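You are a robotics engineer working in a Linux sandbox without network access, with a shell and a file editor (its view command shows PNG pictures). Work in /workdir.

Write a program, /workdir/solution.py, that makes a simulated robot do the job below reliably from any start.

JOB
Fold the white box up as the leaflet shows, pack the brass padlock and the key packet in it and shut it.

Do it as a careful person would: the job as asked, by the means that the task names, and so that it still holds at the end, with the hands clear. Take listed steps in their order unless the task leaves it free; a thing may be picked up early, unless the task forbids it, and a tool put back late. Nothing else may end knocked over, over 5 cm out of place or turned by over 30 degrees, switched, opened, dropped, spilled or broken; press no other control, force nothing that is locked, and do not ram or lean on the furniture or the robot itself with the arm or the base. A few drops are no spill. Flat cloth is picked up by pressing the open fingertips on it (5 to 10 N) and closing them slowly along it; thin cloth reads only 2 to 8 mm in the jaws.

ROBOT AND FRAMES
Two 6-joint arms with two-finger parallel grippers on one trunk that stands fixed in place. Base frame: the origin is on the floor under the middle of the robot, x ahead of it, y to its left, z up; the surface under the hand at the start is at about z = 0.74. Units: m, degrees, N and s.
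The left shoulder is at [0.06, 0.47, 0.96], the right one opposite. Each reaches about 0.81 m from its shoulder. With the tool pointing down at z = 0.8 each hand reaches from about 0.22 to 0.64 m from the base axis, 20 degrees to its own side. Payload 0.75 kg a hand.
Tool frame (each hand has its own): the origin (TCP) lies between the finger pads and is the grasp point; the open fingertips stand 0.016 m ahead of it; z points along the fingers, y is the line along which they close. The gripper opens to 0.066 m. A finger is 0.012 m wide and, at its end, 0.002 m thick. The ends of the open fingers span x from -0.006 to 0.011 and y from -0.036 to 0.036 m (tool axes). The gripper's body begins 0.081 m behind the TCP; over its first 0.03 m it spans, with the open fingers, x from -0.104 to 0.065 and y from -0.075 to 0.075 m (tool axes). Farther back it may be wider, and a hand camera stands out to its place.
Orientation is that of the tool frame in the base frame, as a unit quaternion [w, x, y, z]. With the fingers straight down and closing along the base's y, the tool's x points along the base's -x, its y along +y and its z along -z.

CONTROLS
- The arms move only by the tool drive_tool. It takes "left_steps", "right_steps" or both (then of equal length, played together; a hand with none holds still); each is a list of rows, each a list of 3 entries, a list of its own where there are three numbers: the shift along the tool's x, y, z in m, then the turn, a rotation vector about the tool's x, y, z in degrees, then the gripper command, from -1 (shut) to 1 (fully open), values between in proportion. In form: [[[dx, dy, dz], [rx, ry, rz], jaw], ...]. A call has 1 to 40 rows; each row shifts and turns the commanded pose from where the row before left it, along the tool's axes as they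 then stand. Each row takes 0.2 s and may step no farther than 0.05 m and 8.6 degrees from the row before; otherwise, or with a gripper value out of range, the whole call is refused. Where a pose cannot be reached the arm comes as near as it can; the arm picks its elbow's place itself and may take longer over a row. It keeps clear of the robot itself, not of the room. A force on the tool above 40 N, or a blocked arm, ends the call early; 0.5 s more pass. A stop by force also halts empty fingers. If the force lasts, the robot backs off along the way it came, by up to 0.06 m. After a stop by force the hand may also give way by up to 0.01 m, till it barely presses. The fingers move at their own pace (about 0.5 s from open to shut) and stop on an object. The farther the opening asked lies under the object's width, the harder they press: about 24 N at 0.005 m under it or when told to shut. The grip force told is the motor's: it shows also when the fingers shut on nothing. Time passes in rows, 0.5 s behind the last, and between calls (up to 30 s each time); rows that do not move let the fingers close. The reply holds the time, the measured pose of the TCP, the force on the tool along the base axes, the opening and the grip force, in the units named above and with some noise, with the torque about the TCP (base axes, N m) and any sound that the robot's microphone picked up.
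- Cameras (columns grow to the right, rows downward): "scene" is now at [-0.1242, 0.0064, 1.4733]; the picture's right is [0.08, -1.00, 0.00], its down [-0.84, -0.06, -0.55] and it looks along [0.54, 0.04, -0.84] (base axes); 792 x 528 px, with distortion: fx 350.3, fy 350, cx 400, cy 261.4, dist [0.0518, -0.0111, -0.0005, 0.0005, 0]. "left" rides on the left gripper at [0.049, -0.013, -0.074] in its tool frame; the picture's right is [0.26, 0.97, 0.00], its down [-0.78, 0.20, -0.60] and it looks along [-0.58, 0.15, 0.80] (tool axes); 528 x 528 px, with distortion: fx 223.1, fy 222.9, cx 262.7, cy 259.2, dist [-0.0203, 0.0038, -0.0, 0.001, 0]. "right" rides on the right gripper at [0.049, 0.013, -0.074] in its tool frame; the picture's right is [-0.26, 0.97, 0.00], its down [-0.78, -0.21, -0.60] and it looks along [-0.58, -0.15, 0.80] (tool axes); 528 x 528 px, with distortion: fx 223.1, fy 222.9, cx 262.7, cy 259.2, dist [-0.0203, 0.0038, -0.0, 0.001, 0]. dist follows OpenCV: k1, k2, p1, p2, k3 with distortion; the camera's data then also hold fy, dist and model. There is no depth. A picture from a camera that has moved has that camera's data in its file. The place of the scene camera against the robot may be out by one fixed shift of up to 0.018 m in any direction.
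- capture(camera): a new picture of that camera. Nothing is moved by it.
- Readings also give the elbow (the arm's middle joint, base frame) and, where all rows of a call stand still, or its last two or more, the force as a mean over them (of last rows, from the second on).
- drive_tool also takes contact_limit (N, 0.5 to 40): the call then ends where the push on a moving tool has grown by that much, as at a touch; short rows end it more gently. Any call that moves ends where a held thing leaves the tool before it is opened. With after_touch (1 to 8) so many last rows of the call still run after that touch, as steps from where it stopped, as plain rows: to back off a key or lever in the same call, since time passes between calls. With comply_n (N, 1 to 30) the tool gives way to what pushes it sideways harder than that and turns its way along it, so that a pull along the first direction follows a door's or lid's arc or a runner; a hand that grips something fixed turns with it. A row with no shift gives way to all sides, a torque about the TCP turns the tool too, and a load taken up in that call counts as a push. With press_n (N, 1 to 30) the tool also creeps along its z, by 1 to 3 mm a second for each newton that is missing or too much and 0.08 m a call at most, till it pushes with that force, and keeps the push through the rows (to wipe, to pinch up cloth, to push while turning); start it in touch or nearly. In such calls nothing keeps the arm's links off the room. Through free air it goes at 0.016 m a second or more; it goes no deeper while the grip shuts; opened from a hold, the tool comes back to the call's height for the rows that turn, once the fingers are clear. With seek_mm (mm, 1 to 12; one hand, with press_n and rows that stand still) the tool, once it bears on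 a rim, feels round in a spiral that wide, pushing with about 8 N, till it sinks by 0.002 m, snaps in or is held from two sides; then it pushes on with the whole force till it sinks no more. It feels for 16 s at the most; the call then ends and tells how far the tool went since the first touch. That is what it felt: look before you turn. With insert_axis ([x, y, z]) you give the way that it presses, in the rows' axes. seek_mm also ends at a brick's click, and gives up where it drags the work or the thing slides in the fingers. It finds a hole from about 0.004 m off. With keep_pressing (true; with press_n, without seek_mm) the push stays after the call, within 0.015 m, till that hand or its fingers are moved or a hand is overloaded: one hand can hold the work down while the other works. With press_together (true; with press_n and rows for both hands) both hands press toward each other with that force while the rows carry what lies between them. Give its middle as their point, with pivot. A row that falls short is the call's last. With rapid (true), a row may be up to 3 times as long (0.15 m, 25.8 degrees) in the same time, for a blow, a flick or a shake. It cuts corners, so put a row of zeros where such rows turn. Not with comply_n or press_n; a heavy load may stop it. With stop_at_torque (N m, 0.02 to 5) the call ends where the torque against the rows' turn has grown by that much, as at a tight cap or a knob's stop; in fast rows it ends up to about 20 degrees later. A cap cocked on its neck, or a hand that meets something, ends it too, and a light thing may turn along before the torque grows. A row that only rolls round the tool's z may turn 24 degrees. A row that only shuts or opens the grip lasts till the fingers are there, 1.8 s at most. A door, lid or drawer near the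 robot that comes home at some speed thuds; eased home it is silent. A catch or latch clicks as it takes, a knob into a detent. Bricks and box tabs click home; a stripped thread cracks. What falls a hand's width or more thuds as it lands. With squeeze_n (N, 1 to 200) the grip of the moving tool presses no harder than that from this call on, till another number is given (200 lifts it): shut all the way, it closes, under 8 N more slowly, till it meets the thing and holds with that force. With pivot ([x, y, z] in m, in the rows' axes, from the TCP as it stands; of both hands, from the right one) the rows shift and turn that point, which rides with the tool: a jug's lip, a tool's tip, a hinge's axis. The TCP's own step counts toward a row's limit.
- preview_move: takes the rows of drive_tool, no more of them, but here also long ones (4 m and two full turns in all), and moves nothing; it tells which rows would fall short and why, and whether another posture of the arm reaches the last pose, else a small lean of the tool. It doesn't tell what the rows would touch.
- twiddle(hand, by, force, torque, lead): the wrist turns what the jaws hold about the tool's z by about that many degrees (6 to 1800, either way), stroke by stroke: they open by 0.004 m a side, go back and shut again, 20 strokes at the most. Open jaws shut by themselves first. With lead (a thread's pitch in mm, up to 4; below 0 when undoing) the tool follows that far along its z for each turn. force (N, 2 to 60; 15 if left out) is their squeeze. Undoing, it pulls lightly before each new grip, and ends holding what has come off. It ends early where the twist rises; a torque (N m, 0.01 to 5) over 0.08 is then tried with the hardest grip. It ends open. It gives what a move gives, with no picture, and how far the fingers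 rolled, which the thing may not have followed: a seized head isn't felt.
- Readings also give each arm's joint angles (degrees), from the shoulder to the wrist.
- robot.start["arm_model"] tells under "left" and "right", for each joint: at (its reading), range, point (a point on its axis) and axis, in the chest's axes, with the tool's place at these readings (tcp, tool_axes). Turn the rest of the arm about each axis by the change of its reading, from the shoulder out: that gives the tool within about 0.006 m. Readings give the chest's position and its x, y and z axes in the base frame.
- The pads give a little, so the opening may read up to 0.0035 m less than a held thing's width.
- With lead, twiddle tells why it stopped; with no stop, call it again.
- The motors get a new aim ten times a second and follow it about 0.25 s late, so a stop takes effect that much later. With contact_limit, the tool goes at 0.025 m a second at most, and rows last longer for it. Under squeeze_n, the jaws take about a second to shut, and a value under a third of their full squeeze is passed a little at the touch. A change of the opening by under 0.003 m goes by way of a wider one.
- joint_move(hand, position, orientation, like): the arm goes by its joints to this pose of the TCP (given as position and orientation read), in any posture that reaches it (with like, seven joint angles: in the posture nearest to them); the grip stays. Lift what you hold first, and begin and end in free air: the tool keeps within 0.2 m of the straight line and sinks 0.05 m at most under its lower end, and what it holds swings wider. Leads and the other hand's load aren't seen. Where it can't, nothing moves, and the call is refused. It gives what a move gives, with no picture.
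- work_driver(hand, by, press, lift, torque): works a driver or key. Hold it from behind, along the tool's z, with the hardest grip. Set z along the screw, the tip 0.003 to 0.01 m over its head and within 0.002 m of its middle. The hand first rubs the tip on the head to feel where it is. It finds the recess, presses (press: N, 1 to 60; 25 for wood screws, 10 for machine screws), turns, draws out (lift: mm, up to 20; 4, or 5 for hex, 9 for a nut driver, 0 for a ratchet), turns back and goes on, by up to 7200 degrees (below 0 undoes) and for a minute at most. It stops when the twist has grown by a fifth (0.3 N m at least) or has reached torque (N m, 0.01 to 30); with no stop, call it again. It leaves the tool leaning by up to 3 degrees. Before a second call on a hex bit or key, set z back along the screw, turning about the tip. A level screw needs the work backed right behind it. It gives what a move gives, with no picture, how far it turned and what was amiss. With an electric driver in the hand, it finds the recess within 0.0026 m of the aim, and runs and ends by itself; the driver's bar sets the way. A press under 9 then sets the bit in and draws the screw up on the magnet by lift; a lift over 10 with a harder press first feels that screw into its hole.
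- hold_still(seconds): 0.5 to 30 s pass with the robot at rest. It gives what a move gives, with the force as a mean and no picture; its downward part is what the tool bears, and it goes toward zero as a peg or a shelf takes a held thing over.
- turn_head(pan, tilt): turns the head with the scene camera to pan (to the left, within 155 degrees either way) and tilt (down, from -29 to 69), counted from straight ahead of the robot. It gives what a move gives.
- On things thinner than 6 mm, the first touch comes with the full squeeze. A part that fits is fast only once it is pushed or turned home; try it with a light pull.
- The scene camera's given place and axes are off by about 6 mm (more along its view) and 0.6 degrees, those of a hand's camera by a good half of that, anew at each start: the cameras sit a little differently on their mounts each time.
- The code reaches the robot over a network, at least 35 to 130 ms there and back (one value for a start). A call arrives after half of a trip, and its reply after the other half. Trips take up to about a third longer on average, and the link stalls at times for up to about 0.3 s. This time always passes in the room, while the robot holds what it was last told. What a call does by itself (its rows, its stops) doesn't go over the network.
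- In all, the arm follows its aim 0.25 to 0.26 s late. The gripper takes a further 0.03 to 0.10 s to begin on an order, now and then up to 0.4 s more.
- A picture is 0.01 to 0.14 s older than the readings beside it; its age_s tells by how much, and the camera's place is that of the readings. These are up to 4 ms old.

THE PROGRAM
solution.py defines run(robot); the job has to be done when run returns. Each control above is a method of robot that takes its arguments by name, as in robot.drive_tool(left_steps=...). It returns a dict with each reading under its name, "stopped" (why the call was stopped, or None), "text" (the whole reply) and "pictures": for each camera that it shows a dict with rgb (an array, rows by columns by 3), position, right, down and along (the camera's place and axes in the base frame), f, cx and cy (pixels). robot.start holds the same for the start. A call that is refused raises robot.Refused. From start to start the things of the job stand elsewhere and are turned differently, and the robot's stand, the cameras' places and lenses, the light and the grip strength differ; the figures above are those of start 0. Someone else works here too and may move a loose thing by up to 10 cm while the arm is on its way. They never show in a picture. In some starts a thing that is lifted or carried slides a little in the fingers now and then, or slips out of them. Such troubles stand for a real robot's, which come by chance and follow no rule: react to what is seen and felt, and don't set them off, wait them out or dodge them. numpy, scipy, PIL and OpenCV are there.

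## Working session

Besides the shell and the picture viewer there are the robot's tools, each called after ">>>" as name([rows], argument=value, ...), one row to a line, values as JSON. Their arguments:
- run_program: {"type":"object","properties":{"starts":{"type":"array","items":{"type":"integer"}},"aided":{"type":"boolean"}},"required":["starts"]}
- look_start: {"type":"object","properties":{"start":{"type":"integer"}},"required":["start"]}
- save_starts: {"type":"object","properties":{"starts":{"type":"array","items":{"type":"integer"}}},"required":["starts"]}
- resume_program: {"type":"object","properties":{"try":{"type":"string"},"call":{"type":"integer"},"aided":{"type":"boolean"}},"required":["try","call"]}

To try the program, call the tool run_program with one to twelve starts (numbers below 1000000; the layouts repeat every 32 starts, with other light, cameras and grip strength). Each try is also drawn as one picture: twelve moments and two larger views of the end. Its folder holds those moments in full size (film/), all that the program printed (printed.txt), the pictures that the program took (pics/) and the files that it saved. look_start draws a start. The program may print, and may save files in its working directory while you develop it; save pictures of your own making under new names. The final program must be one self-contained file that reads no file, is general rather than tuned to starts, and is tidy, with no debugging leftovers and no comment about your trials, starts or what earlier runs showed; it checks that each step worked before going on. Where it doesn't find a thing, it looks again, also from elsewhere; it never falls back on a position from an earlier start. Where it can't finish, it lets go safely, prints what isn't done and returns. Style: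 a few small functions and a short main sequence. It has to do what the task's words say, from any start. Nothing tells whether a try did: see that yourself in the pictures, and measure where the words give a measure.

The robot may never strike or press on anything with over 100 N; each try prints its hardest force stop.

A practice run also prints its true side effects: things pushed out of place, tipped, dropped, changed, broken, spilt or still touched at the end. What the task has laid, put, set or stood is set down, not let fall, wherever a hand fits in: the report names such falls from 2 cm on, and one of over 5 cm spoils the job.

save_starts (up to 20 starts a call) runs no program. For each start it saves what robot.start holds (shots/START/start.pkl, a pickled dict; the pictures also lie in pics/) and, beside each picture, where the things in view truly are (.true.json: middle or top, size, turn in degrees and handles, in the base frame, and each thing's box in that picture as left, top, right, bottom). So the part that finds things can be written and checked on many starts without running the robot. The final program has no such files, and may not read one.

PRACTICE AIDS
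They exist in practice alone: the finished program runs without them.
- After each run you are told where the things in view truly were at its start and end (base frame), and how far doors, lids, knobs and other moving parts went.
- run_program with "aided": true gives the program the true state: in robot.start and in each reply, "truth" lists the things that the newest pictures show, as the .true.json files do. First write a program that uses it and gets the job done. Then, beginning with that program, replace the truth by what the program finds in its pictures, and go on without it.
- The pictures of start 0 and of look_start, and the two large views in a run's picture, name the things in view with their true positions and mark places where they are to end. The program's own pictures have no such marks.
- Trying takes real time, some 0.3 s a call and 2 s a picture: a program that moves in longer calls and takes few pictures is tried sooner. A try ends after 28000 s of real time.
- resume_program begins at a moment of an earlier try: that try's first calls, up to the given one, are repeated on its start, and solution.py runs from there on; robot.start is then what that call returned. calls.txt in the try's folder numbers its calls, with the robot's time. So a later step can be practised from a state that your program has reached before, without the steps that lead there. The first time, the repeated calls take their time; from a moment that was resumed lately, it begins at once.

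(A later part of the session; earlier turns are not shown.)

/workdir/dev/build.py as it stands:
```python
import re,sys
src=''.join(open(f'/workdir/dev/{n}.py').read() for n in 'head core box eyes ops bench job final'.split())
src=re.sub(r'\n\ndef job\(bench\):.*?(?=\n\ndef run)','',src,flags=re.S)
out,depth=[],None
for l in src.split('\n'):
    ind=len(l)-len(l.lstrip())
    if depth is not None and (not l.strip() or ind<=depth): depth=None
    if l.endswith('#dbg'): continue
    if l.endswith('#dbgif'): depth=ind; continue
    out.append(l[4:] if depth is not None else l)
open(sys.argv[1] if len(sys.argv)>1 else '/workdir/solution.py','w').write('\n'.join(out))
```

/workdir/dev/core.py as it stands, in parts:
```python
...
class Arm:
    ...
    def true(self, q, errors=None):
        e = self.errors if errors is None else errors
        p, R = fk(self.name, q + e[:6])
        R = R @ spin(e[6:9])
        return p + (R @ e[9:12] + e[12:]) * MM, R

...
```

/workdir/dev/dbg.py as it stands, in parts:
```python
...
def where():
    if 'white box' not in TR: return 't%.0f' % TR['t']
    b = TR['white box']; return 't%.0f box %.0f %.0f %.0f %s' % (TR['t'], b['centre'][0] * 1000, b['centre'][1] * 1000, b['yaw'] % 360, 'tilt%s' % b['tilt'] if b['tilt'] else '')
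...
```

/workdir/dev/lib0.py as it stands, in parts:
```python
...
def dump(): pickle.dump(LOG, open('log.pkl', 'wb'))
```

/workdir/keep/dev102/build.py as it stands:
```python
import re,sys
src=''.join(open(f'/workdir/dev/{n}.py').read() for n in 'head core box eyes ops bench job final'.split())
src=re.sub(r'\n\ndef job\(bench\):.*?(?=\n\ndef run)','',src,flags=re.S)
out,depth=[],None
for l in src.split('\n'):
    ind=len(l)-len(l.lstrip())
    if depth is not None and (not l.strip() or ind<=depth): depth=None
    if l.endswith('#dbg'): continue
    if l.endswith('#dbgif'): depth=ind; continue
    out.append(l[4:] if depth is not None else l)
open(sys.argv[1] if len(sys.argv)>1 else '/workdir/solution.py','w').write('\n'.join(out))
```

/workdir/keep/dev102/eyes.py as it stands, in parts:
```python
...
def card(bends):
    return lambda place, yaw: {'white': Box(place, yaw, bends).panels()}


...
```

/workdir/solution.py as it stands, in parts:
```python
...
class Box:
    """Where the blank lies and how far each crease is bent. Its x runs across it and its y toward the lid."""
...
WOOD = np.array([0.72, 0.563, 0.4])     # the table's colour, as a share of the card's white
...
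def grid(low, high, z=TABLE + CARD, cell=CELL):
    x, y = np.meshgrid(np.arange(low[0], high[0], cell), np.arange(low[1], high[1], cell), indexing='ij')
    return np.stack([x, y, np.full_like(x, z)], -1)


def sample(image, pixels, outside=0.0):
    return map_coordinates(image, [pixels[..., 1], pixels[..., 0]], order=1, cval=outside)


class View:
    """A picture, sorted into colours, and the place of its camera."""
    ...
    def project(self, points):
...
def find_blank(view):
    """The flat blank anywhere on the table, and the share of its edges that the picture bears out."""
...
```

```bash
cd /workdir && cp solution.py keep/final105.py; ls runs/105_start139/pics runs/105_start136/film; cat dev/eyes.py
```

```text
runs/105_start136/film:
00_0s.png
01_47s.png
02_110s.png
03_138s.png
04_220s.png
05_371s.png
06_446s.png
07_536s.png
08_602s.png
09_649s.png
10_753s.png
11_764s.png

runs/105_start139/pics:
000_left.json
000_left.png
000_right.json
000_right.png
000_scene.json
000_scene.png
004_scene.json
004_scene.png
006_scene.json
006_scene.png
008_scene.json
008_scene.png
010_scene.json
010_scene.png


# ---------------------------------------------------------------- seeing

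WOOD = np.array([0.72, 0.563, 0.4])     # the table's colour, as a share of the card's white
WEIGHT = {'white': 3, 'brass': 7, 'label': 5, 'blue': 5}     # how much each colour counts in finding a thing
FOUND = 0.45     # the least score of a thing that lies free on the table
CELL = 2 * MM


def grid(low, high, z=TABLE + CARD, cell=CELL):
    x, y = np.meshgrid(np.arange(low[0], high[0], cell), np.arange(low[1], high[1], cell), indexing='ij')
    return np.stack([x, y, np.full_like(x, z)], -1)


def sample(image, pixels, outside=0.0):
    return map_coordinates(image, [pixels[..., 1], pixels[..., 0]], order=1, cval=outside)


class View:
    """A picture, sorted into colours, and the place of its camera."""

    def __init__(self, picture):
        self.lens, self.place = picture, np.array(picture['position'])
        self.axes = np.column_stack([picture[k] for k in ('right', 'down', 'along')])
        rgb = gaussian_filter(np.float32(picture['rgb']) + 3, (0.7, 0.7, 0))
        pixels = self.project(grid((0.25, -0.45), (0.65, 0.3), cell=0.005)).reshape(-1, 2)
        seen = np.stack([sample(rgb[..., i], pixels, 1) for i in range(3)], -1)
        wood = (np.abs(np.diff(np.log(seen / WOOD))) < 0.17).all(1) & (seen[:, 0] > 60)
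        rgb *= WOOD / np.median(seen[wood], 0) if wood.sum() > 40 else 1 / 200
        red, yellow = np.moveaxis(-np.diff(np.log(rgb)), 2, 0)
        light = rgb.max(2)
        blue = (red + yellow < -0.3) & (rgb[..., 2] > 0.2)
        robot = cv2.morphologyEx(np.uint8((light < 0.36) & ~blue & (red + yellow < 0.4)), cv2.MORPH_OPEN, np.ones((4, 4)))
        self.shade, self.hidden = rgb[..., 2].copy(), np.float32(cv2.dilate(robot, np.ones((9, 9))))
        self.colours = {'white': (np.abs(red + yellow) < 0.28) & (light > 0.4), 'brass': (yellow > 0.5) & (light > 0.3),
                        'label': np.clip((rgb[..., 2] - 0.45) / 0.25, 0, 1) * (np.abs(red + yellow) < 0.35),
                        'blue': np.clip((0.7 - rgb[..., 0]) / 0.25, 0, 1) * np.clip((0.3 - red - yellow) / 0.35, 0, 1),
                        'wood': (np.abs(red - 0.245) < 0.08) & (np.abs(yellow - 0.34) < 0.12) & (light > 0.4)}

    def moved(self, place, axes):
        other = copy.copy(self)
        other.place, other.axes = place, axes
        return other

    def nudged(self, by):
        """The view from a camera that is shifted (mm) and turned (degrees)."""
        return self.moved(self.place + by[:3] * MM, spin(by[3:]) @ self.axes)

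    def project(self, points):
        v, lens = (points - self.place) @ self.axes, self.lens
        x, y = (np.clip(v[..., i] / np.maximum(v[..., 2], 0.001), -1.8, 1.8) for i in (0, 1))
        k1, k2, p1, p2, k3 = lens['dist']
        r = x * x + y * y
        bulge = 1 + k1 * r + k2 * r ** 2 + k3 * r ** 3
        return np.stack([lens['f'] * (x * bulge + 2 * p1 * x * y + p2 * (r + 2 * x * x)) + lens['cx'],
                         lens['fy'] * (y * bulge + 2 * p2 * x * y + p1 * (r + 2 * y * y)) + lens['cy']], -1)

    def colour(self, name, points, unknown=0.0):
        pixels = self.project(points)
        return np.float32(np.where(sample(self.hidden, pixels, 1) > 0, unknown, sample(np.float32(self.colours[name]), pixels)))

    def search(self, shape, around, span, yaws):
        """The best score (1 at most), place and yaw of a shape on the table. shape(place, yaw) gives convex solids by colour."""
        around = np.array([around[0], around[1], TABLE])
        half = max(np.linalg.norm(solid - around, axis=1).max() for solids in shape(around, 0).values() for solid in solids)
        cells, level, rim, unknown = (int((half + 0.06) / CELL), CARD, 21, 0.5) if half > 0.1 else (int((1.5 * half + 0.012) / CELL), 17 * MM, 9, 0)
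        points = grid(around[:2] - span - cells * CELL, around[:2] + span + cells * CELL, TABLE + level)
        maps = {name: self.colour(name, points, unknown) * WEIGHT[name] for name in shape(around, 0)}
        best = -1, around, 0
        for yaw in yaws:
            score, covered = 0, 0
            for name, solids in shape(around, yaw).items():
                mask = np.zeros((2 * cells + 1,) * 2, np.uint8)
                for solid in solids:
                    feet = self.place + (solid - self.place) * (self.place[2] - TABLE - level) / np.maximum(self.place[2] - solid[:, 2:], 0.01)
                    cv2.fillConvexPoly(mask, cv2.convexHull(np.int32(((feet - around)[:, 1::-1] / CELL + cells) * 16)), 1, shift=4)
                mask, covered = mask & ~np.uint8(covered), mask | covered
                ring = cv2.dilate(mask, np.ones((rim, rim))) - mask
                score += cv2.matchTemplate(maps[name], np.float32(mask / max(1, mask.sum()) - ring / max(1, ring.sum())), cv2.TM_CCORR)
            i, j = np.unravel_index(score.argmax(), score.shape)
            best = max(best, (score[i, j] / sum(map(WEIGHT.get, maps)), points[i + cells, j + cells] - Z * level, yaw), key=lambda found: found[0])
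        return best

    def steps(self, box, reach):
        """For the box's edges in view: which they are, their pixels, the way out across them, and how the light drops along it."""
        faces, chosen = box.edges(self.place)
        points, outs, alongs = (part[chosen] for part in box.outlines(faces))
        pixels = self.project(points)
        across = (self.project(points + alongs * 0.1 * MM) - pixels)[:, ::-1] * (1, -1)
        across *= np.sign(((self.project(points + outs * 0.1 * MM) - pixels) * across).sum(1))[:, None] / (np.linalg.norm(across, axis=1)[:, None] + 1e-9)
        clear = sample(self.hidden, pixels, 1) + sample(self.hidden, pixels + 4 * across, 1) + sample(self.hidden, pixels - 4 * across, 1) == 0
        pixels, across = pixels[clear], across[clear]
        line = pixels[:, None] + np.arange(-reach, reach + 0.1, 0.25)[:, None] * across[:, None]
        inside, outside = (sample(self.shade, line + by * across[:, None]) for by in (-0.7, 0.7))
        drop = (inside - outside) / (inside.max(1, keepdims=True) + 0.1)
        return faces, np.flatnonzero(chosen)[clear], line, across, drop * (sample(self.hidden, line, 1) == 0)

    def support(self, box):
        """For each of the box's edge points in view, how well the picture bears it out, from 0 to 1."""
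        _, which, _, _, drop = self.steps(box, 1)
        return which, np.clip(drop.max(1, initial=0) / 0.14, 0, 1)


def fit(scene, spread, reaches):
    """scene(x) gives a box and views of it. Find the x, of about this spread, that lays its edges on those in the pictures."""
    x, spread = np.zeros(len(spread)), np.array(spread, float)
    for reach in reaches:
        box, views = scene(x)
        found = []
        for view in views:
            faces, which, line, across, drop = view.steps(box, reach)
            best = (drop * np.hanning(line.shape[1] * 2 + 1)[line.shape[1] // 2 + 1:][:line.shape[1]]).argmax(1)
            best = np.arange(len(best)), best
            good = drop[best] > 0.05
            found.append((faces, which[good], line[best][good], across[good]))

        def misses(x):
            box, views = scene(x)
            return np.concatenate([((view.project(box.outlines(faces)[0][which]) - edge) * across).sum(1)
                                   for view, (faces, which, edge, across) in zip(views, found)])
        miss, step = misses(x), np.zeros(len(x))
        slopes = np.column_stack([(misses(x + change) - miss) * 100 for change in np.diag(spread) / 100])
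        for _ in range(5):
            weighted = slopes.T / (1 + ((miss + slopes @ step) / max(0.6, reach / 4)) ** 2)
            step = -np.linalg.solve(weighted @ slopes + np.eye(len(x)), weighted @ miss + x / spread)
        x = x + step * spread
    return x


class Fingers:
    """The outline of the open fingers in tool axes, which a picture is fitted to in the way of a box's."""

    def __init__(self, gap):
        rows = []
        for s in (1, -1):
            back, front = np.array([-1.2, gap * 500, 16.1]), np.array([8.9, gap * 500 + 0.2, 16.5])
            for a, b, inward in ((back + (-8.8, 2.3, -25), back, X), (back, front, -Z), (front, front + (4.3, 7.6, -20), -Y)):
                rows += [np.array([(a + (b - a) * t) * MM, inward, unit(b - a)]) * (1, s, 1) for t in np.linspace(0.15, 0.85, 10)]
        self.parts = np.moveaxis(rows, 1, 0)

    def edges(self, eye):
        return 0, np.full(len(self.parts[0]), True)

    def outlines(self, faces):
        return self.parts


def block(place, yaw, xs, ys, zs):
    return place + np.array(list(itertools.product(xs, ys, zs))) @ rot(Z, yaw).T * MM


def padlock(place, yaw):
    return {'brass': [block(place, yaw, (-20, 20), (-16, 16), (0, 17))], 'white': [block(place, yaw, (-14, 14), (20, 46), (6, 11))]}


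def packet(place, yaw):
    return {'label': [block(place, yaw, (-17, 17), (-29, 29), (17,))], 'blue': [block(place, yaw, (-22, 22), (-35, 35), (0, 17))]}


def card(bends):
    return lambda place, yaw: {'white': Box(place, yaw, bends).panels()}


def find_blank(view):
    """The flat blank anywhere on the table, and the share of its edges that the picture bears out."""
    found = []
    for turn in (0, 180):
        _, place, yaw = view.search(card({}), (0.43, -0.08), np.array([0.2, 0.28]), range(turn - 90, turn + 90, 4))
        box = Box(place, yaw)
        x = fit(lambda x: (box.moved(x), [view.nudged(x[3:])]), (20, 20, 3, 1, 1, 15, 0.7, 0.7, 0.1), (8, 6, 4, 3, 2))
        found.append((view.nudged(x[3:]).support(box.moved(x))[1].mean(), box.moved(x)))
    return max(found, key=lambda pair: pair[0])


def agreement(box, views, unknown=()):
    """How much of the box's edges the views bear out, leaving out the unknown panels."""
    counts = np.array([name not in unknown for name in PANELS])[EDGE_PANEL]
    return sum((support - 0.3) @ counts[which] for which, support in (view.support(box) for view in views))


def settle(box, views, reaches, loose):
    """The box with its place and bends fitted to the views. The loose bends may change much."""
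    def scene(x):
        return box.moved(x).bent({name: box.bends[name] + by for name, by in zip(names, x[3:])}), views
    names = [name for name in PANELS if name != 'floor' or box.bends[name]]
    return scene(fit(scene, [10, 10, 3] + [4 if name in loose else 0.5 for name in names], reaches))[0]


def follow(box, views, loose):
    """The box as the views show it, given about how it was, and the share of its edges that they bear out."""
    def score(each, unknown=()):
        return agreement(each, views, unknown) - sum(abs(each.bends[name] - box.bends[name]) for name in loose) / 15
    boxes = [settle(box, views, (16, 10, 6, 4), ())]
    for i, name in enumerate(loose):
        peaks = []
        for each in boxes:
            row = [each.bent({name: bend}) for bend in range(-75 if 'ear' in name else -6, 70 if name == 'flap' else 118, 3)]
            scores = np.array([score(bent, loose[i + 1:]) for bent in row])
            peaks += [(scores[k], row[k]) for k in np.flatnonzero(scores == maximum_filter1d(scores, 7))]
        boxes = [each for _, each in sorted(peaks, key=lambda peak: -peak[0])[:2]]
    best = max((settle(each, views, (4, 3, 2), loose) for each in boxes), key=score)
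    return np.concatenate([view.support(best)[1] for view in views]).mean(), best


class Room:
    """The table's edges, and points on the leaflet that leans behind the blank."""

    def __init__(self, view, box):
        points = grid((0.15, -0.8), (0.85, 0.6), TABLE, 0.005)
        wood, white = (view.colour(name, points) > 0.5 for name in ('wood', 'white'))
        xs, ys = points[:, 0, 0], points[0, :, 1]
        self.near = xs[np.argmax(wood[:, ys > -0.6].mean(1) > 0.2)] + 0.005
        self.right, self.left = ys[np.flatnonzero(wood[(xs > self.near) & (xs < self.near + 0.35)].mean(0) > 0.3)[[0, -1]]]
        flat = (points - box.centre) @ box.R / MM
        blank = (np.abs(flat[..., 0]) < 150) & (np.abs(flat[..., 1] - 58) < 255)
        behind = (xs > self.near + 0.22)[:, None] & (ys < self.left - 0.05) & (ys > self.right + 0.1)
        leaflet = cv2.morphologyEx(np.uint8(white & ~blank & behind), cv2.MORPH_OPEN, np.ones((5, 5)))
        _, labels, stats, _ = cv2.connectedComponentsWithStats(cv2.dilate(leaflet, np.ones((5, 5))))
        leaflet &= labels == np.argmax([0, *stats[1:, cv2.CC_STAT_AREA]])
        feet = points[leaflet.argmax(0), np.arange(len(ys))][leaflet.any(0)] if leaflet.any() else np.array([[0.85, 0, TABLE]])
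        self.far = np.percentile(feet[:, 0], 10)
        feet = feet[feet[:, 0] < self.far + 0.1]
        self.leaflet = np.vstack([feet[::3] + (0.35 * high, 0, high) for high in np.arange(0, 0.27, 0.02)])
```

View /workdir/runs/105_start139/film.png

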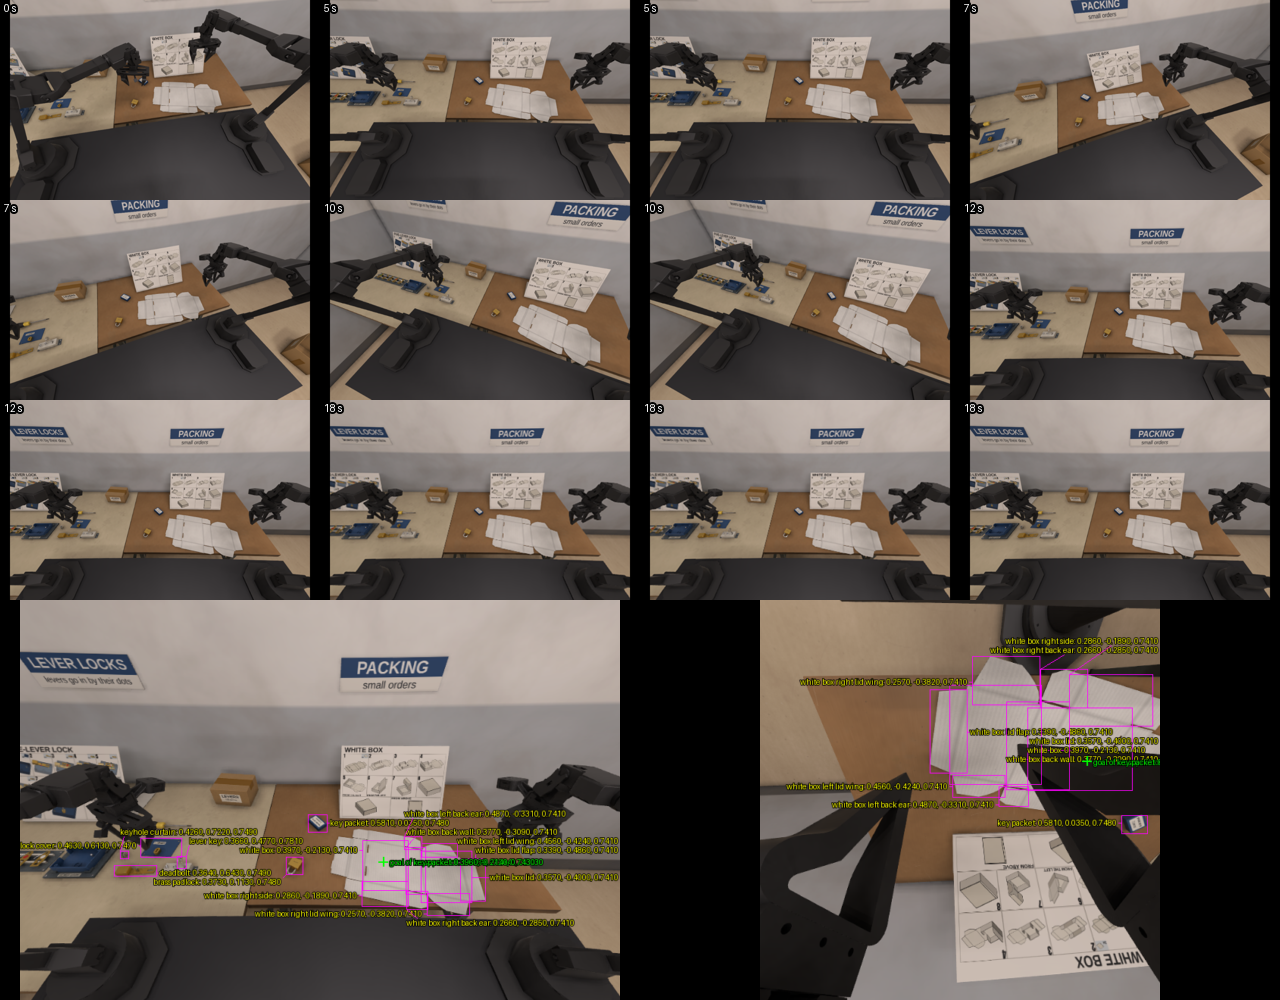

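```bash
cd /workdir && cat runs/105_start139/pics/004_scene.json | head -c 900; echo; cat > tmp/v1.py <<'EOF'
import sys, json, numpy as np, cv2
sys.path.insert(0,'/workdir')
from solution import *
from PIL import Image
def load(p):
    J=json.load(open(p+'.json')); J['rgb']=np.array(Image.open(p+'.png').convert('RGB')); return J
ims=[]
for n in ('004','006','008','010'):
    P=load(f'runs/105_start139/pics/{n}_scene'); v=View(P)
    s,b=find_blank(v); print(n,s,b.centre,b.yaw)
    rgb = gaussian_filter(np.float32(P['rgb']) + 3, (0.7, 0.7, 0))
    pixels = v.project(grid((0.25, -0.45), (0.65, 0.3), cell=0.005)).reshape(-1, 2)
    seen = np.stack([sample(rgb[..., i], pixels, 1) for i in range(3)], -1)
    wood = (np.abs(np.diff(np.log(seen / WOOD))) < 0.17).all(1) & (seen[:, 0] > 60)
    print(' wood n',wood.sum(),len(wood),np.median(seen[wood],0))
    for nm,pt in (('card',(0.397,-0.213,0.743)),('wood',(0.5,0.1,0.74))):
        px=v.project(np.array([pt])); c=np.array([sample(rgb[...,i],px)[0] for i in range(3)]); print('  ',nm,c,np.diff(np.log(c/WOOD)))
    ims.append(np.hstack([P['rgb'],np.uint8(np.stack([v.colours['white'],v.colours['wood'],v.hidden],-1)*255)]))
Image.fromarray(np.vstack(ims[:2])).save('tmp/a.png')
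EOF
python3 tmp/v1.py
```

```text
{"position": [-0.1212, 0.0001, 1.4761], "right": [0.0011, -1.0, 0.0], "down": [-0.819, -0.0009, -0.5738], "along": [0.5738, 0.0007, -0.819], "f": 313.0, "cx": 400.0, "cy": 261.4, "fy": 312.7, "dist": [0.0518, -0.0111, -0.0005, 0.0005, 0], "model": "radial", "age_s": 0.023}
004 0.14488763 [ 0.2505218  -0.33142749  0.74      ] 110.64489240759582
 wood n 1426 12000 [194.5007  139.43832 104.01703]
   card [235.29549 178.71246 153.06554] [-0.02909237  0.18690309]
   wood [150.87311   86.582306  51.237316] [-0.30937208 -0.1828123 ]
006 0.30759248 [ 0.24321079 -0.35978834  0.74      ] 83.9583871773527
 wood n 1394 12000 [193.99796 139.25098 104.28336]
   card [234.02797 177.79294 152.33731] [-0.02884945  0.18729269]
   wood [149.61691   85.765656  50.1999  ] [-0.31048789 -0.19379049]
008 0.26153436 [ 0.21967783 -0.16472857  0.74      ] 144.21765157757855
 wood n 1466 12000 [191.6015  137.41763 102.23241]
   card [230.14995 174.57283 149.57872] [-0.03041744  0.18729587]
   wood [147.55038   85.621666  50.69189 ] [-0.29825977 -0.18235733]
010 0.2257987 [ 0.23098513 -0.23091901  0.74      ] 147.50073818994443
 wood n 1478 12000 [192.60852 138.40778 103.27043]
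   card [230.8563  174.65868 150.62776] [-0.03299018  0.19379307]
   wood [148.01958   85.521     50.787373] [-0.30261095 -0.17929917]
```

>>> save_starts(starts=[1000,1001,1002,1003,1004,1005,1006,1007,1008,1009,1010,1011,1012,1013,1014,1015,1016,1017,1018,1019])

```text
shots/1000: start.pkl, pics/000_scene.true.json, pics/000_right.true.json, pics/000_left.true.json
shots/1001: start.pkl, pics/000_scene.true.json, pics/000_right.true.json, pics/000_left.true.json
shots/1002: start.pkl, pics/000_scene.true.json, pics/000_right.true.json, pics/000_left.true.json
shots/1003: start.pkl, pics/000_scene.true.json, pics/000_right.true.json, pics/000_left.true.json
shots/1004: start.pkl, pics/000_scene.true.json, pics/000_right.true.json, pics/000_left.true.json
shots/1005: start.pkl, pics/000_scene.true.json, pics/000_right.true.json, pics/000_left.true.json
shots/1006: start.pkl, pics/000_scene.true.json, pics/000_right.true.json, pics/000_left.true.json
shots/1007: start.pkl, pics/000_scene.true.json, pics/000_right.true.json, pics/000_left.true.json
shots/1008: start.pkl, pics/000_scene.true.json, pics/000_right.true.json, pics/000_left.true.json
shots/1009: start.pkl, pics/000_scene.true.json, pics/000_right.true.json, pics/000_left.true.json
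shots/1010: start.pkl, pics/000_scene.true.json, pics/000_right.true.json, pics/000_left.true.json
shots/1011: start.pkl, pics/000_scene.true.json, pics/000_right.true.json, pics/000_left.true.json
shots/1012: start.pkl, pics/000_scene.true.json, pics/000_right.true.json, pics/000_left.true.json
shots/1013: start.pkl, pics/000_scene.true.json, pics/000_right.true.json, pics/000_left.true.json
shots/1014: start.pkl, pics/000_scene.true.json, pics/000_right.true.json, pics/000_left.true.json
shots/1015: start.pkl, pics/000_scene.true.json, pics/000_right.true.json, pics/000_left.true.json
shots/1016: start.pkl, pics/000_scene.true.json, pics/000_right.true.json, pics/000_left.true.json
shots/1017: start.pkl, pics/000_scene.true.json, pics/000_right.true.json, pics/000_left.true.json
shots/1018: start.pkl, pics/000_scene.true.json, pics/000_right.true.json, pics/000_left.true.json
shots/1019: start.pkl, pics/000_scene.true.json, pics/000_right.true.json, pics/000_left.true.json
```

```bash
cd /workdir; ls shots | wc -l; ls shots/1000 shots/1000/pics; python3 -c "
import json;J=json.load(open('shots/1000/pics/000_scene.true.json'));print(str(J)[:600])"; df -h /workdir | tail -1; du -sh runs
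```

```text
52
shots/1000:
pics
start.pkl

shots/1000/pics:
000_left.json
000_left.png
000_left.true.json
000_right.json
000_right.png
000_right.true.json
000_scene.json
000_scene.png
000_scene.true.json
{'time_s': 0.0, 'things': [{'name': 'white box', 'centre': [0.342, 0.022, 0.741], 'size': [0.173, 0.143, 0.003], 'yaw': -151.0, 'tilt': 0, 'foot_top_z': [0.74, 0.743], 'box': [434, 250, 500, 309]}, {'name': 'brass padlock', 'centre': [0.309, 0.299, 0.748], 'size': [0.04, 0.064, 0.017], 'yaw': 152.0, 'tilt': 0, 'foot_top_z': [0.74, 0.757], 'box': [359, 242, 379, 261]}, {'name': 'white box inside', 'top': [0.343, 0.021, 0.743], 'size': [0.146, 0.106], 'yaw': -151.0}, {'name': 'key packet', 'centre': [0.438, 0.278, 0.748], 'size': [0.07, 0.044, 0.017], 'yaw': -91.0, 'tilt': 0, 'foot_top_z': [0.74
/dev/vda        252G  5.5G   76G   7% /
3.8G	runs
```

>>> save_starts(starts=[1020,1021,1022,1023,1024,1025,1026,1027,1028,1029,1030,1031,1032,1033,1034,1035,1036,1037,1038,1039])

```text
shots/1020: start.pkl, pics/000_scene.true.json, pics/000_right.true.json, pics/000_left.true.json
shots/1021: start.pkl, pics/000_scene.true.json, pics/000_right.true.json, pics/000_left.true.json
shots/1022: start.pkl, pics/000_scene.true.json, pics/000_right.true.json, pics/000_left.true.json
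shots/1023: start.pkl, pics/000_scene.true.json, pics/000_right.true.json, pics/000_left.true.json
shots/1024: start.pkl, pics/000_scene.true.json, pics/000_right.true.json, pics/000_left.true.json
shots/1025: start.pkl, pics/000_scene.true.json, pics/000_right.true.json, pics/000_left.true.json
shots/1026: start.pkl, pics/000_scene.true.json, pics/000_right.true.json, pics/000_left.true.json
shots/1027: start.pkl, pics/000_scene.true.json, pics/000_right.true.json, pics/000_left.true.json
shots/1028: start.pkl, pics/000_scene.true.json, pics/000_right.true.json, pics/000_left.true.json
shots/1029: start.pkl, pics/000_scene.true.json, pics/000_right.true.json, pics/000_left.true.json
shots/1030: start.pkl, pics/000_scene.true.json, pics/000_right.true.json, pics/000_left.true.json
shots/1031: start.pkl, pics/000_scene.true.json, pics/000_right.true.json, pics/000_left.true.json
shots/1032: start.pkl, pics/000_scene.true.json, pics/000_right.true.json, pics/000_left.true.json
shots/1033: start.pkl, pics/000_scene.true.json, pics/000_right.true.json, pics/000_left.true.json
shots/1034: start.pkl, pics/000_scene.true.json, pics/000_right.true.json, pics/000_left.true.json
shots/1035: start.pkl, pics/000_scene.true.json, pics/000_right.true.json, pics/000_left.true.json
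shots/1036: start.pkl, pics/000_scene.true.json, pics/000_right.true.json, pics/000_left.true.json
shots/1037: start.pkl, pics/000_scene.true.json, pics/000_right.true.json, pics/000_left.true.json
shots/1038: start.pkl, pics/000_scene.true.json, pics/000_right.true.json, pics/000_left.true.json
shots/1039: start.pkl, pics/000_scene.true.json, pics/000_right.true.json, pics/000_left.true.json
```

>>> save_starts(starts=[1040,1041,1042,1043,1044,1045,1046,1047,1048,1049,1050,1051,1052,1053,1054,1055,1056,1057,1058,1059])

```text
shots/1040: start.pkl, pics/000_scene.true.json, pics/000_right.true.json, pics/000_left.true.json
shots/1041: start.pkl, pics/000_scene.true.json, pics/000_right.true.json, pics/000_left.true.json
shots/1042: start.pkl, pics/000_scene.true.json, pics/000_right.true.json, pics/000_left.true.json
shots/1043: start.pkl, pics/000_scene.true.json, pics/000_right.true.json, pics/000_left.true.json
shots/1044: start.pkl, pics/000_scene.true.json, pics/000_right.true.json, pics/000_left.true.json
shots/1045: start.pkl, pics/000_scene.true.json, pics/000_right.true.json, pics/000_left.true.json
shots/1046: start.pkl, pics/000_scene.true.json, pics/000_right.true.json, pics/000_left.true.json
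shots/1047: start.pkl, pics/000_scene.true.json, pics/000_right.true.json, pics/000_left.true.json
shots/1048: start.pkl, pics/000_scene.true.json, pics/000_right.true.json, pics/000_left.true.json
shots/1049: start.pkl, pics/000_scene.true.json, pics/000_right.true.json, pics/000_left.true.json
shots/1050: start.pkl, pics/000_scene.true.json, pics/000_right.true.json, pics/000_left.true.json
shots/1051: start.pkl, pics/000_scene.true.json, pics/000_right.true.json, pics/000_left.true.json
shots/1052: start.pkl, pics/000_scene.true.json, pics/000_right.true.json, pics/000_left.true.json
shots/1053: start.pkl, pics/000_scene.true.json, pics/000_right.true.json, pics/000_left.true.json
shots/1054: start.pkl, pics/000_scene.true.json, pics/000_right.true.json, pics/000_left.true.json
shots/1055: start.pkl, pics/000_scene.true.json, pics/000_right.true.json, pics/000_left.true.json
shots/1056: start.pkl, pics/000_scene.true.json, pics/000_right.true.json, pics/000_left.true.json
shots/1057: start.pkl, pics/000_scene.true.json, pics/000_right.true.json, pics/000_left.true.json
shots/1058: start.pkl, pics/000_scene.true.json, pics/000_right.true.json, pics/000_left.true.json
shots/1059: start.pkl, pics/000_scene.true.json, pics/000_right.true.json, pics/000_left.true.json
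```

>>> save_starts(starts=[1060,1061,1062,1063,1064,1065,1066,1067,1068,1069,1070,1071,1072,1073,1074,1075,1076,1077,1078,1079])

```text
shots/1060: start.pkl, pics/000_scene.true.json, pics/000_right.true.json, pics/000_left.true.json
shots/1061: start.pkl, pics/000_scene.true.json, pics/000_right.true.json, pics/000_left.true.json
shots/1062: start.pkl, pics/000_scene.true.json, pics/000_right.true.json, pics/000_left.true.json
shots/1063: start.pkl, pics/000_scene.true.json, pics/000_right.true.json, pics/000_left.true.json
shots/1064: start.pkl, pics/000_scene.true.json, pics/000_right.true.json, pics/000_left.true.json
shots/1065: start.pkl, pics/000_scene.true.json, pics/000_right.true.json, pics/000_left.true.json
shots/1066: start.pkl, pics/000_scene.true.json, pics/000_right.true.json, pics/000_left.true.json
shots/1067: start.pkl, pics/000_scene.true.json, pics/000_right.true.json, pics/000_left.true.json
shots/1068: start.pkl, pics/000_scene.true.json, pics/000_right.true.json, pics/000_left.true.json
shots/1069: start.pkl, pics/000_scene.true.json, pics/000_right.true.json, pics/000_left.true.json
shots/1070: start.pkl, pics/000_scene.true.json, pics/000_right.true.json, pics/000_left.true.json
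shots/1071: start.pkl, pics/000_scene.true.json, pics/000_right.true.json, pics/000_left.true.json
shots/1072: start.pkl, pics/000_scene.true.json, pics/000_right.true.json, pics/000_left.true.json
shots/1073: start.pkl, pics/000_scene.true.json, pics/000_right.true.json, pics/000_left.true.json
shots/1074: start.pkl, pics/000_scene.true.json, pics/000_right.true.json, pics/000_left.true.json
shots/1075: start.pkl, pics/000_scene.true.json, pics/000_right.true.json, pics/000_left.true.json
shots/1076: start.pkl, pics/000_scene.true.json, pics/000_right.true.json, pics/000_left.true.json
shots/1077: start.pkl, pics/000_scene.true.json, pics/000_right.true.json, pics/000_left.true.json
shots/1078: start.pkl, pics/000_scene.true.json, pics/000_right.true.json, pics/000_left.true.json
shots/1079: start.pkl, pics/000_scene.true.json, pics/000_right.true.json, pics/000_left.true.json
```

>>> save_starts(starts=[1080,1081,1082,1083,1084,1085,1086,1087,1088,1089,1090,1091,1092,1093,1094,1095,1096,1097,1098,1099])

```text
shots/1080: start.pkl, pics/000_scene.true.json, pics/000_right.true.json, pics/000_left.true.json
shots/1081: start.pkl, pics/000_scene.true.json, pics/000_right.true.json, pics/000_left.true.json
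shots/1082: start.pkl, pics/000_scene.true.json, pics/000_right.true.json, pics/000_left.true.json
shots/1083: start.pkl, pics/000_scene.true.json, pics/000_right.true.json, pics/000_left.true.json
shots/1084: start.pkl, pics/000_scene.true.json, pics/000_right.true.json, pics/000_left.true.json
shots/1085: start.pkl, pics/000_scene.true.json, pics/000_right.true.json, pics/000_left.true.json
shots/1086: start.pkl, pics/000_scene.true.json, pics/000_right.true.json, pics/000_left.true.json
shots/1087: start.pkl, pics/000_scene.true.json, pics/000_right.true.json, pics/000_left.true.json
shots/1088: start.pkl, pics/000_scene.true.json, pics/000_right.true.json, pics/000_left.true.json
shots/1089: start.pkl, pics/000_scene.true.json, pics/000_right.true.json, pics/000_left.true.json
shots/1090: start.pkl, pics/000_scene.true.json, pics/000_right.true.json, pics/000_left.true.json
shots/1091: start.pkl, pics/000_scene.true.json, pics/000_right.true.json, pics/000_left.true.json
shots/1092: start.pkl, pics/000_scene.true.json, pics/000_right.true.json, pics/000_left.true.json
shots/1093: start.pkl, pics/000_scene.true.json, pics/000_right.true.json, pics/000_left.true.json
shots/1094: start.pkl, pics/000_scene.true.json, pics/000_right.true.json, pics/000_left.true.json
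shots/1095: start.pkl, pics/000_scene.true.json, pics/000_right.true.json, pics/000_left.true.json
shots/1096: start.pkl, pics/000_scene.true.json, pics/000_right.true.json, pics/000_left.true.json
shots/1097: start.pkl, pics/000_scene.true.json, pics/000_right.true.json, pics/000_left.true.json
shots/1098: start.pkl, pics/000_scene.true.json, pics/000_right.true.json, pics/000_left.true.json
shots/1099: start.pkl, pics/000_scene.true.json, pics/000_right.true.json, pics/000_left.true.json
```

```bash
cd /workdir && cat > tmp/v2.py <<'EOF'
import sys, json, glob, numpy as np, cv2, pickle
sys.path.insert(0,'/workdir')
from solution import *
from PIL import Image
np.set_printoptions(suppress=True, precision=2, linewidth=200)
def load(p):
    J=json.load(open(p+'.json')); J['rgb']=np.array(Image.open(p+'.png').convert('RGB')); return J
rows=[]
for d in sorted(glob.glob('shots/*'),key=lambda s:int(s.split('/')[1])):
    T=[t for t in json.load(open(d+'/pics/000_scene.true.json'))['things'] if t['name']=='white box']
    if not T: continue
    b=Box(T[0]['centre'],T[0]['yaw'])
    for cam in ('scene','left','right'):
        P=load(f'{d}/pics/000_{cam}'); v=View(P); rgb=np.float32(P['rgb'])+3
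        def med(pts):
            px=v.project(np.array(pts)); c=np.stack([sample(rgb[...,i],px) for i in range(3)],-1); c=c[c.max(1)>0.6*np.percentile(c.max(1),85)]
            return np.median(c,0) if len(c)>10 and c.max()>70 else np.full(3,np.nan)
        card_=med([b(x,y,3) for x in range(-70,71,10) for y in range(-160,240,10)])
        wood=med([p for p in [b(x,y,0) for x in range(-190,191,10) for y in list(range(-260,-210,10))+list(range(330,360,10))] if 0.37<p[0]<0.56 and -0.5<p[1]<0.22])
        rows.append((int(d.split('/')[1]),cam,card_,wood))
pickle.dump(rows,open('tmp/casts.pkl','wb'))
for cam in ('scene','left','right'):
    C=np.array([r[2] for r in rows if r[1]==cam]); W=np.array([r[3] for r in rows if r[1]==cam])
    c=-np.diff(np.log(C)); w=-np.diff(np.log(W))
    print(cam,len(C),np.isnan(C[:,0]).sum(),np.isnan(W[:,0]).sum())
    for nm,a in (('card chroma',c),('card max',C.max(1)),('wood chroma',w),('wood r',W[:,0]),('wood-card',w-c),('wood/card',W/C)):
        print('  ',nm,np.nanpercentile(a,[0,3,25,50,75,97,100],axis=0).T.tolist() and np.nanpercentile(a,[0,3,25,50,75,97,100],axis=0).T)
EOF
python3 tmp/v2.py 2>&1 | grep -v Warn
```

```text
scene 132 0 0
   card chroma [[-0.11 -0.04  0.01  0.02  0.04  0.09  0.31]
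 [-0.07 -0.05 -0.01  0.01  0.04  0.08  0.21]]
   card max [115.14 160.26 186.38 201.47 217.95 241.06 257.37]
   wood chroma [[0.15 0.22 0.25 0.28 0.3  0.35 0.64]
 [0.25 0.29 0.34 0.36 0.39 0.44 0.57]]
   wood r [ 72.15 111.67 130.86 142.45 154.37 180.8  195.64]
   wood-card [[0.21 0.23 0.25 0.25 0.26 0.27 0.33]
 [0.27 0.32 0.34 0.35 0.36 0.37 0.39]]
   wood/card [[0.63 0.65 0.7  0.71 0.74 0.78 0.83]
 [0.48 0.5  0.54 0.55 0.57 0.61 0.67]
 [0.33 0.35 0.38 0.39 0.4  0.44 0.48]]
left 132 20 27
   card chroma [[-0.14 -0.04  0.01  0.03  0.05  0.08  0.11]
 [-0.08 -0.05 -0.01  0.01  0.03  0.07  0.09]]
   card max [141.93 158.23 178.8  195.9  212.84 243.84 257.07]
   wood chroma [[-0.01  0.16  0.25  0.27  0.29  0.33  0.35]
 [-0.    0.21  0.3   0.33  0.36  0.41  0.43]]
   wood r [101.68 108.93 123.   133.47 151.87 172.14 194.95]
   wood-card [[-0.02  0.21  0.24  0.24  0.25  0.26  0.27]
 [ 0.01  0.22  0.3   0.32  0.33  0.35  0.36]]
   wood/card [[0.58 0.61 0.66 0.7  0.74 0.84 1.09]
 [0.45 0.47 0.52 0.55 0.59 0.67 1.1 ]
 [0.32 0.34 0.37 0.4  0.43 0.54 1.09]]
right 132 0 0
   card chroma [[-0.12 -0.04  0.    0.03  0.04  0.08  0.22]
 [-0.11 -0.05 -0.01  0.01  0.03  0.07  0.12]]
   card max [135.06 156.8  176.6  191.53 206.59 250.56 257.78]
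   wood chroma [[0.03 0.2  0.25 0.28 0.3  0.34 0.48]
 [0.06 0.26 0.33 0.36 0.38 0.43 0.54]]
   wood r [ 94.24 104.62 121.95 135.67 150.52 176.5  213.32]
   wood-card [[-0.01  0.22  0.25  0.25  0.26  0.27  0.28]
 [ 0.03  0.29  0.33  0.34  0.35  0.38  0.52]]
   wood/card [[0.56 0.63 0.69 0.71 0.73 0.81 1.01]
 [0.43 0.5  0.53 0.55 0.57 0.63 1.02]
 [0.31 0.34 0.38 0.39 0.41 0.46 0.98]]
```

```bash
cd /workdir; python3 - <<'EOF'
import pickle, numpy as np
np.set_printoptions(suppress=True, precision=2, linewidth=200)
rows=pickle.load(open('tmp/casts.pkl','rb'))
for s,cam,c,w in rows:
    if np.isnan(c[0]): continue
    ch=-np.diff(np.log(c))
    if np.abs(ch-(0.025,0.01)).max()>0.085 or c.max()<150 or c.max()>250: print(s,cam,c.round(),ch,w.round(),w/c)
EOF
```

```text
1 right [135. 132. 133.] [ 0.02 -0.  ] [94. 74. 52.] [0.7  0.56 0.39]
11 scene [217. 236. 250.] [-0.08 -0.06] [152. 131.  99.] [0.7  0.55 0.4 ]
16 left [154. 178. 193.] [-0.14 -0.08] [118. 108.  87.] [0.76 0.61 0.45]
17 right [251. 200. 178.] [0.22 0.12] [171. 106.  65.] [0.68 0.53 0.37]
21 scene [209. 183. 168.] [0.13 0.09] [154. 105.  66.] [0.74 0.57 0.4 ]
22 scene [181. 158. 142.] [0.13 0.11] [131.  88.  55.] [0.72 0.56 0.39]
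25 right [258. 258. 258.] [-0.  0.] [213. 161. 119.] [0.83 0.62 0.46]
1011 right [156. 175. 196.] [-0.12 -0.11] [104.  90.  73.] [0.67 0.52 0.37]
1024 scene [257. 189. 154.] [0.31 0.21] [196. 104.  58.] [0.76 0.55 0.38]
1030 right [255. 257. 254.] [-0.01  0.01] [178. 140.  98.] [0.7  0.55 0.39]
1034 scene [115. 110. 106.] [0.04 0.04] [72. 53. 35.] [0.63 0.48 0.33]
1035 scene [196. 172. 156.] [0.13 0.1 ] [133.  90.  57.] [0.68 0.52 0.36]
1039 left [204. 217. 218.] [-0.06 -0.  ] [153. 132. 100.] [0.75 0.61 0.46]
1044 left [142. 136. 133.] [0.04 0.02] [nan nan nan] [nan nan nan]
1067 right [147. 143. 135.] [0.03 0.05] [101.  75.  49.] [0.69 0.52 0.36]
1069 scene [172. 191. 205.] [-0.11 -0.07] [127. 110.  85.] [0.74 0.57 0.41]
1070 right [251. 237. 230.] [0.06 0.03] [176. 130.  87.] [0.7  0.55 0.38]
1075 right [253. 246. 247.] [ 0.03 -0.01] [177. 134.  96.] [0.7  0.55 0.39]
1076 right [149. 139. 129.] [0.07 0.07] [112.  80.  52.] [0.75 0.58 0.4 ]
1080 left [253. 242. 238.] [0.04 0.02] [167. 122.  86.] [0.66 0.5  0.36]
1090 left [257. 257. 250.] [0.   0.03] [167. 129.  92.] [0.65 0.5  0.37]
1092 left [251. 225. 205.] [0.11 0.09] [173. 121.  80.] [0.69 0.54 0.39]
```

```bash
cd /workdir && cat > tmp/ed18.py <<'EOF'
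import sys; sys.path.insert(0,'/workdir/dev'); from sub import sub
sub('eyes.py', '''class View:
    """A picture, sorted''', '''def table_colour(seen):
    """The table's colour among these samples of it and of the card. Whatever the camera's cast, it is the redder by a known step."""
    def like(level, within=0.1):
        return np.abs(warmth - level) < within
    seen = seen[seen.max(1) > 30]
    warmth, step = np.log(seen[:, 0] / seen[:, 2]), np.log(WOOD[0] / WOOD[2])
    cast = max(np.arange(-0.6, 0.9, 0.02), key=lambda cast: np.log1p([like(cast).sum(), like(cast + step).sum()]).sum() - 3 * abs(cast))
    if like(cast + step).sum() < 40:
        return WOOD * 200
    return np.median(seen[like(np.median(warmth[like(cast + step)]), 0.2)], 0)


class View:
    """A picture, sorted''')
sub('eyes.py', '''        seen = np.stack([sample(rgb[..., i], pixels, 1) for i in range(3)], -1)
        wood = (np.abs(np.diff(np.log(seen / WOOD))) < 0.17).all(1) & (seen[:, 0] > 60)
        rgb *= WOOD / np.median(seen[wood], 0) if wood.sum() > 40 else 1 / 200
''', '''        rgb *= WOOD / table_colour(np.stack([sample(rgb[..., i], pixels) for i in range(3)], -1))
''')
EOF
python3 tmp/ed18.py; python3 dev/build.py tmp/sol2.py; cat > tmp/v3.py <<'EOF'
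import sys, json, glob, numpy as np, cv2, pickle
sys.path.insert(0,'/workdir/tmp')
from sol2 import *
from PIL import Image
np.set_printoptions(suppress=True, precision=2, linewidth=200)
def load(p):
    J=json.load(open(p[:-4]+'.json')); J['rgb']=np.array(Image.open(p).convert('RGB')); return J
def seen_of(P,gain=(1,1,1)):
    v=View.__new__(View); v.lens=P; v.place=np.array(P['position']); v.axes=np.column_stack([P[k] for k in ('right','down','along')])
    rgb = gaussian_filter(np.float32(P['rgb']), (0.7, 0.7, 0))
    pixels = v.project(grid((0.25, -0.45), (0.65, 0.3), cell=0.005)).reshape(-1, 2)
    return np.stack([sample(rgb[..., i], pixels, -3) for i in range(3)], -1)
def old(seen):
    seen=np.maximum(seen,1); wood = (np.abs(np.diff(np.log(seen / WOOD))) < 0.17).all(1) & (seen[:, 0] > 60)
    return np.median(seen[wood], 0) if wood.sum()>40 else WOOD*200
files=[f for r in sys.argv[1:] for f in sorted(glob.glob(f'runs/{r}/pics/*.png')) if '/000_' not in f]
D=[];bad=0;n=0
gains=[(1.25,0.93,0.75),(1.35,0.9,0.68),(0.8,0.95,1.1),(0.72,0.92,1.15),(0.5,0.5,0.5),(1.5,1.5,1.5)]; B=np.zeros(len(gains))
for f in files:
    s=seen_of(load(f)); a,b=old(s+3),table_colour(s+3); d=np.log(b/a); D.append(d)
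    if np.abs(d).max()>0.05: print(f,a,b)
    for k,g in enumerate(gains):
        c=table_colour(np.where(s>0,np.minimum(s*g,255),s)+3); e=np.log(c/((b-3)*g+3))
        if np.abs(e).max()>0.08: B[k]+=1; print('  gain',g,f,e) if B[k]<4 else 0
print(len(files),np.percentile(np.abs(D).max(1),[50,90,99,100])*100,B)
EOF
python3 tmp/v3.py 105_start136 105_start138 105_start141 102_start65 102_start81 101_start134 100_start70 | tail -50
```

```text
runs/100_start70/pics/172_scene.png [148.41 113.44  78.28] [165.14 122.54  81.05]
runs/100_start70/pics/196_scene.png [150.31 114.41  78.58] [165.11 122.52  81.08]
runs/100_start70/pics/198_right.png [132.09 103.59  71.4 ] [131.67  99.05  67.34]
runs/100_start70/pics/206_scene.png [137.88 104.76  76.37] [163.98 121.95  80.93]
runs/100_start70/pics/208_right.png [132.72 106.58  72.95] [133.43 100.33  68.5 ]
runs/100_start70/pics/219_scene.png [137.15 105.26  76.5 ] [164.06 121.96  80.88]
runs/100_start70/pics/221_right.png [143.97 115.94  80.04] [146.01 110.35  75.26]
runs/100_start70/pics/232_scene.png [135.83 103.71  76.32] [163.48 121.64  80.67]
runs/100_start70/pics/234_right.png [143.09 115.18  79.56] [146.17 110.4   75.16]
runs/100_start70/pics/247_scene.png [134.6  102.28  75.53] [162.25 121.01  80.29]
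runs/100_start70/pics/249_right.png [146.23 118.91  82.05] [147.69 111.31  76.51]
runs/100_start70/pics/260_scene.png [136.2  103.03  75.23] [162.24 120.74  79.97]
runs/100_start70/pics/262_right.png [138.1  110.86  76.32] [140.43 105.85  71.95]
runs/100_start70/pics/288_scene.png [139.24 102.7   73.27] [152.29 112.78  75.1 ]
runs/100_start70/pics/300_scene.png [151.17 112.99  77.02] [162.95 120.76  79.83]
runs/100_start70/pics/302_right.png [147.79 117.74  83.45] [150.3  113.13  76.43]
runs/100_start70/pics/315_scene.png [151.25 113.11  76.95] [163.01 120.57  79.73]
runs/100_start70/pics/317_right.png [143.23 113.09  78.58] [144.47 108.67  73.41]
runs/100_start70/pics/323_scene.png [150.42 112.79  76.98] [162.91 120.59  79.69]
runs/100_start70/pics/325_right.png [136.85 108.74  76.66] [138.69 104.21  70.49]
runs/100_start70/pics/335_scene.png [149.67 111.45  75.7 ] [159.16 118.07  78.29]
runs/100_start70/pics/343_scene.png [153.06 115.49  77.5 ] [163.23 120.66  79.6 ]
runs/100_start70/pics/366_scene.png [153.81 115.79  77.6 ] [163.11 120.8   79.72]
runs/100_start70/pics/374_scene.png [146.62 109.06  75.06] [159.25 117.69  78.39]
runs/100_start70/pics/375_left.png [161.24 117.2   80.03] [160.9  111.55  74.65]
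runs/100_start70/pics/376_right.png [129.92 105.03  74.18] [131.12  99.39  68.02]
runs/100_start70/pics/406_scene.png [146.81 109.65  75.41] [159.09 117.65  78.38]
runs/100_start70/pics/407_left.png [159.77 115.65  78.42] [159.98 110.54  73.68]
runs/100_start70/pics/408_right.png [142.56 115.56  81.93] [144.87 110.06  75.55]
runs/100_start70/pics/414_scene.png [146.42 109.12  75.17] [159.55 117.9   78.42]
runs/100_start70/pics/415_left.png [163.39 118.67  80.74] [163.39 113.61  75.94]
runs/100_start70/pics/416_right.png [140.92 114.01  80.57] [141.2  107.29  74.13]
runs/100_start70/pics/432_scene.png [146.18 109.46  75.24] [159.5 117.8  78.4]
runs/100_start70/pics/434_right.png [141.67 115.05  81.49] [144.04 109.76  75.63]
runs/100_start70/pics/455_scene.png [150.16 112.28  76.68] [161.62 119.67  79.12]
runs/100_start70/pics/462_scene.png [146.8  109.49  75.35] [159.92 118.24  78.7 ]
runs/100_start70/pics/463_left.png [152.21 110.58  75.33] [151.63 105.64  70.44]
runs/100_start70/pics/464_right.png [138.87 112.11  79.46] [140.44 106.45  73.24]
runs/100_start70/pics/488_scene.png [146.59 109.55  75.43] [160.58 118.61  78.74]
runs/100_start70/pics/489_left.png [153.88 111.02  75.28] [153.36 107.06  71.33]
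runs/100_start70/pics/490_right.png [132.81 107.27  75.5 ] [133.58 101.26  69.44]
runs/100_start70/pics/509_scene.png [147.93 110.26  75.81] [161.14 119.28  79.21]
runs/100_start70/pics/511_right.png [129.91 104.41  72.64] [132.72 100.73  68.84]
runs/100_start70/pics/519_scene.png [142.14 105.32  73.36] [152.67 112.28  74.66]
runs/100_start70/pics/527_scene.png [143.12 105.97  73.57] [153.29 112.64  74.77]
runs/100_start70/pics/542_scene.png [143.27 106.41  73.44] [153.35 112.79  74.93]
runs/100_start70/pics/543_left.png [152.   104.6   69.86] [155.31 105.32  66.22]
runs/100_start70/pics/559_scene.png [143.49 106.15  73.46] [152.99 112.48  74.85]
runs/100_start70/pics/579_scene.png [155.03 115.24  77.49] [164.47 121.5   80.11]
823 [ 0.67  6.01 17.8  21.13] [18. 45.  1.  2.  0. 28.]
```

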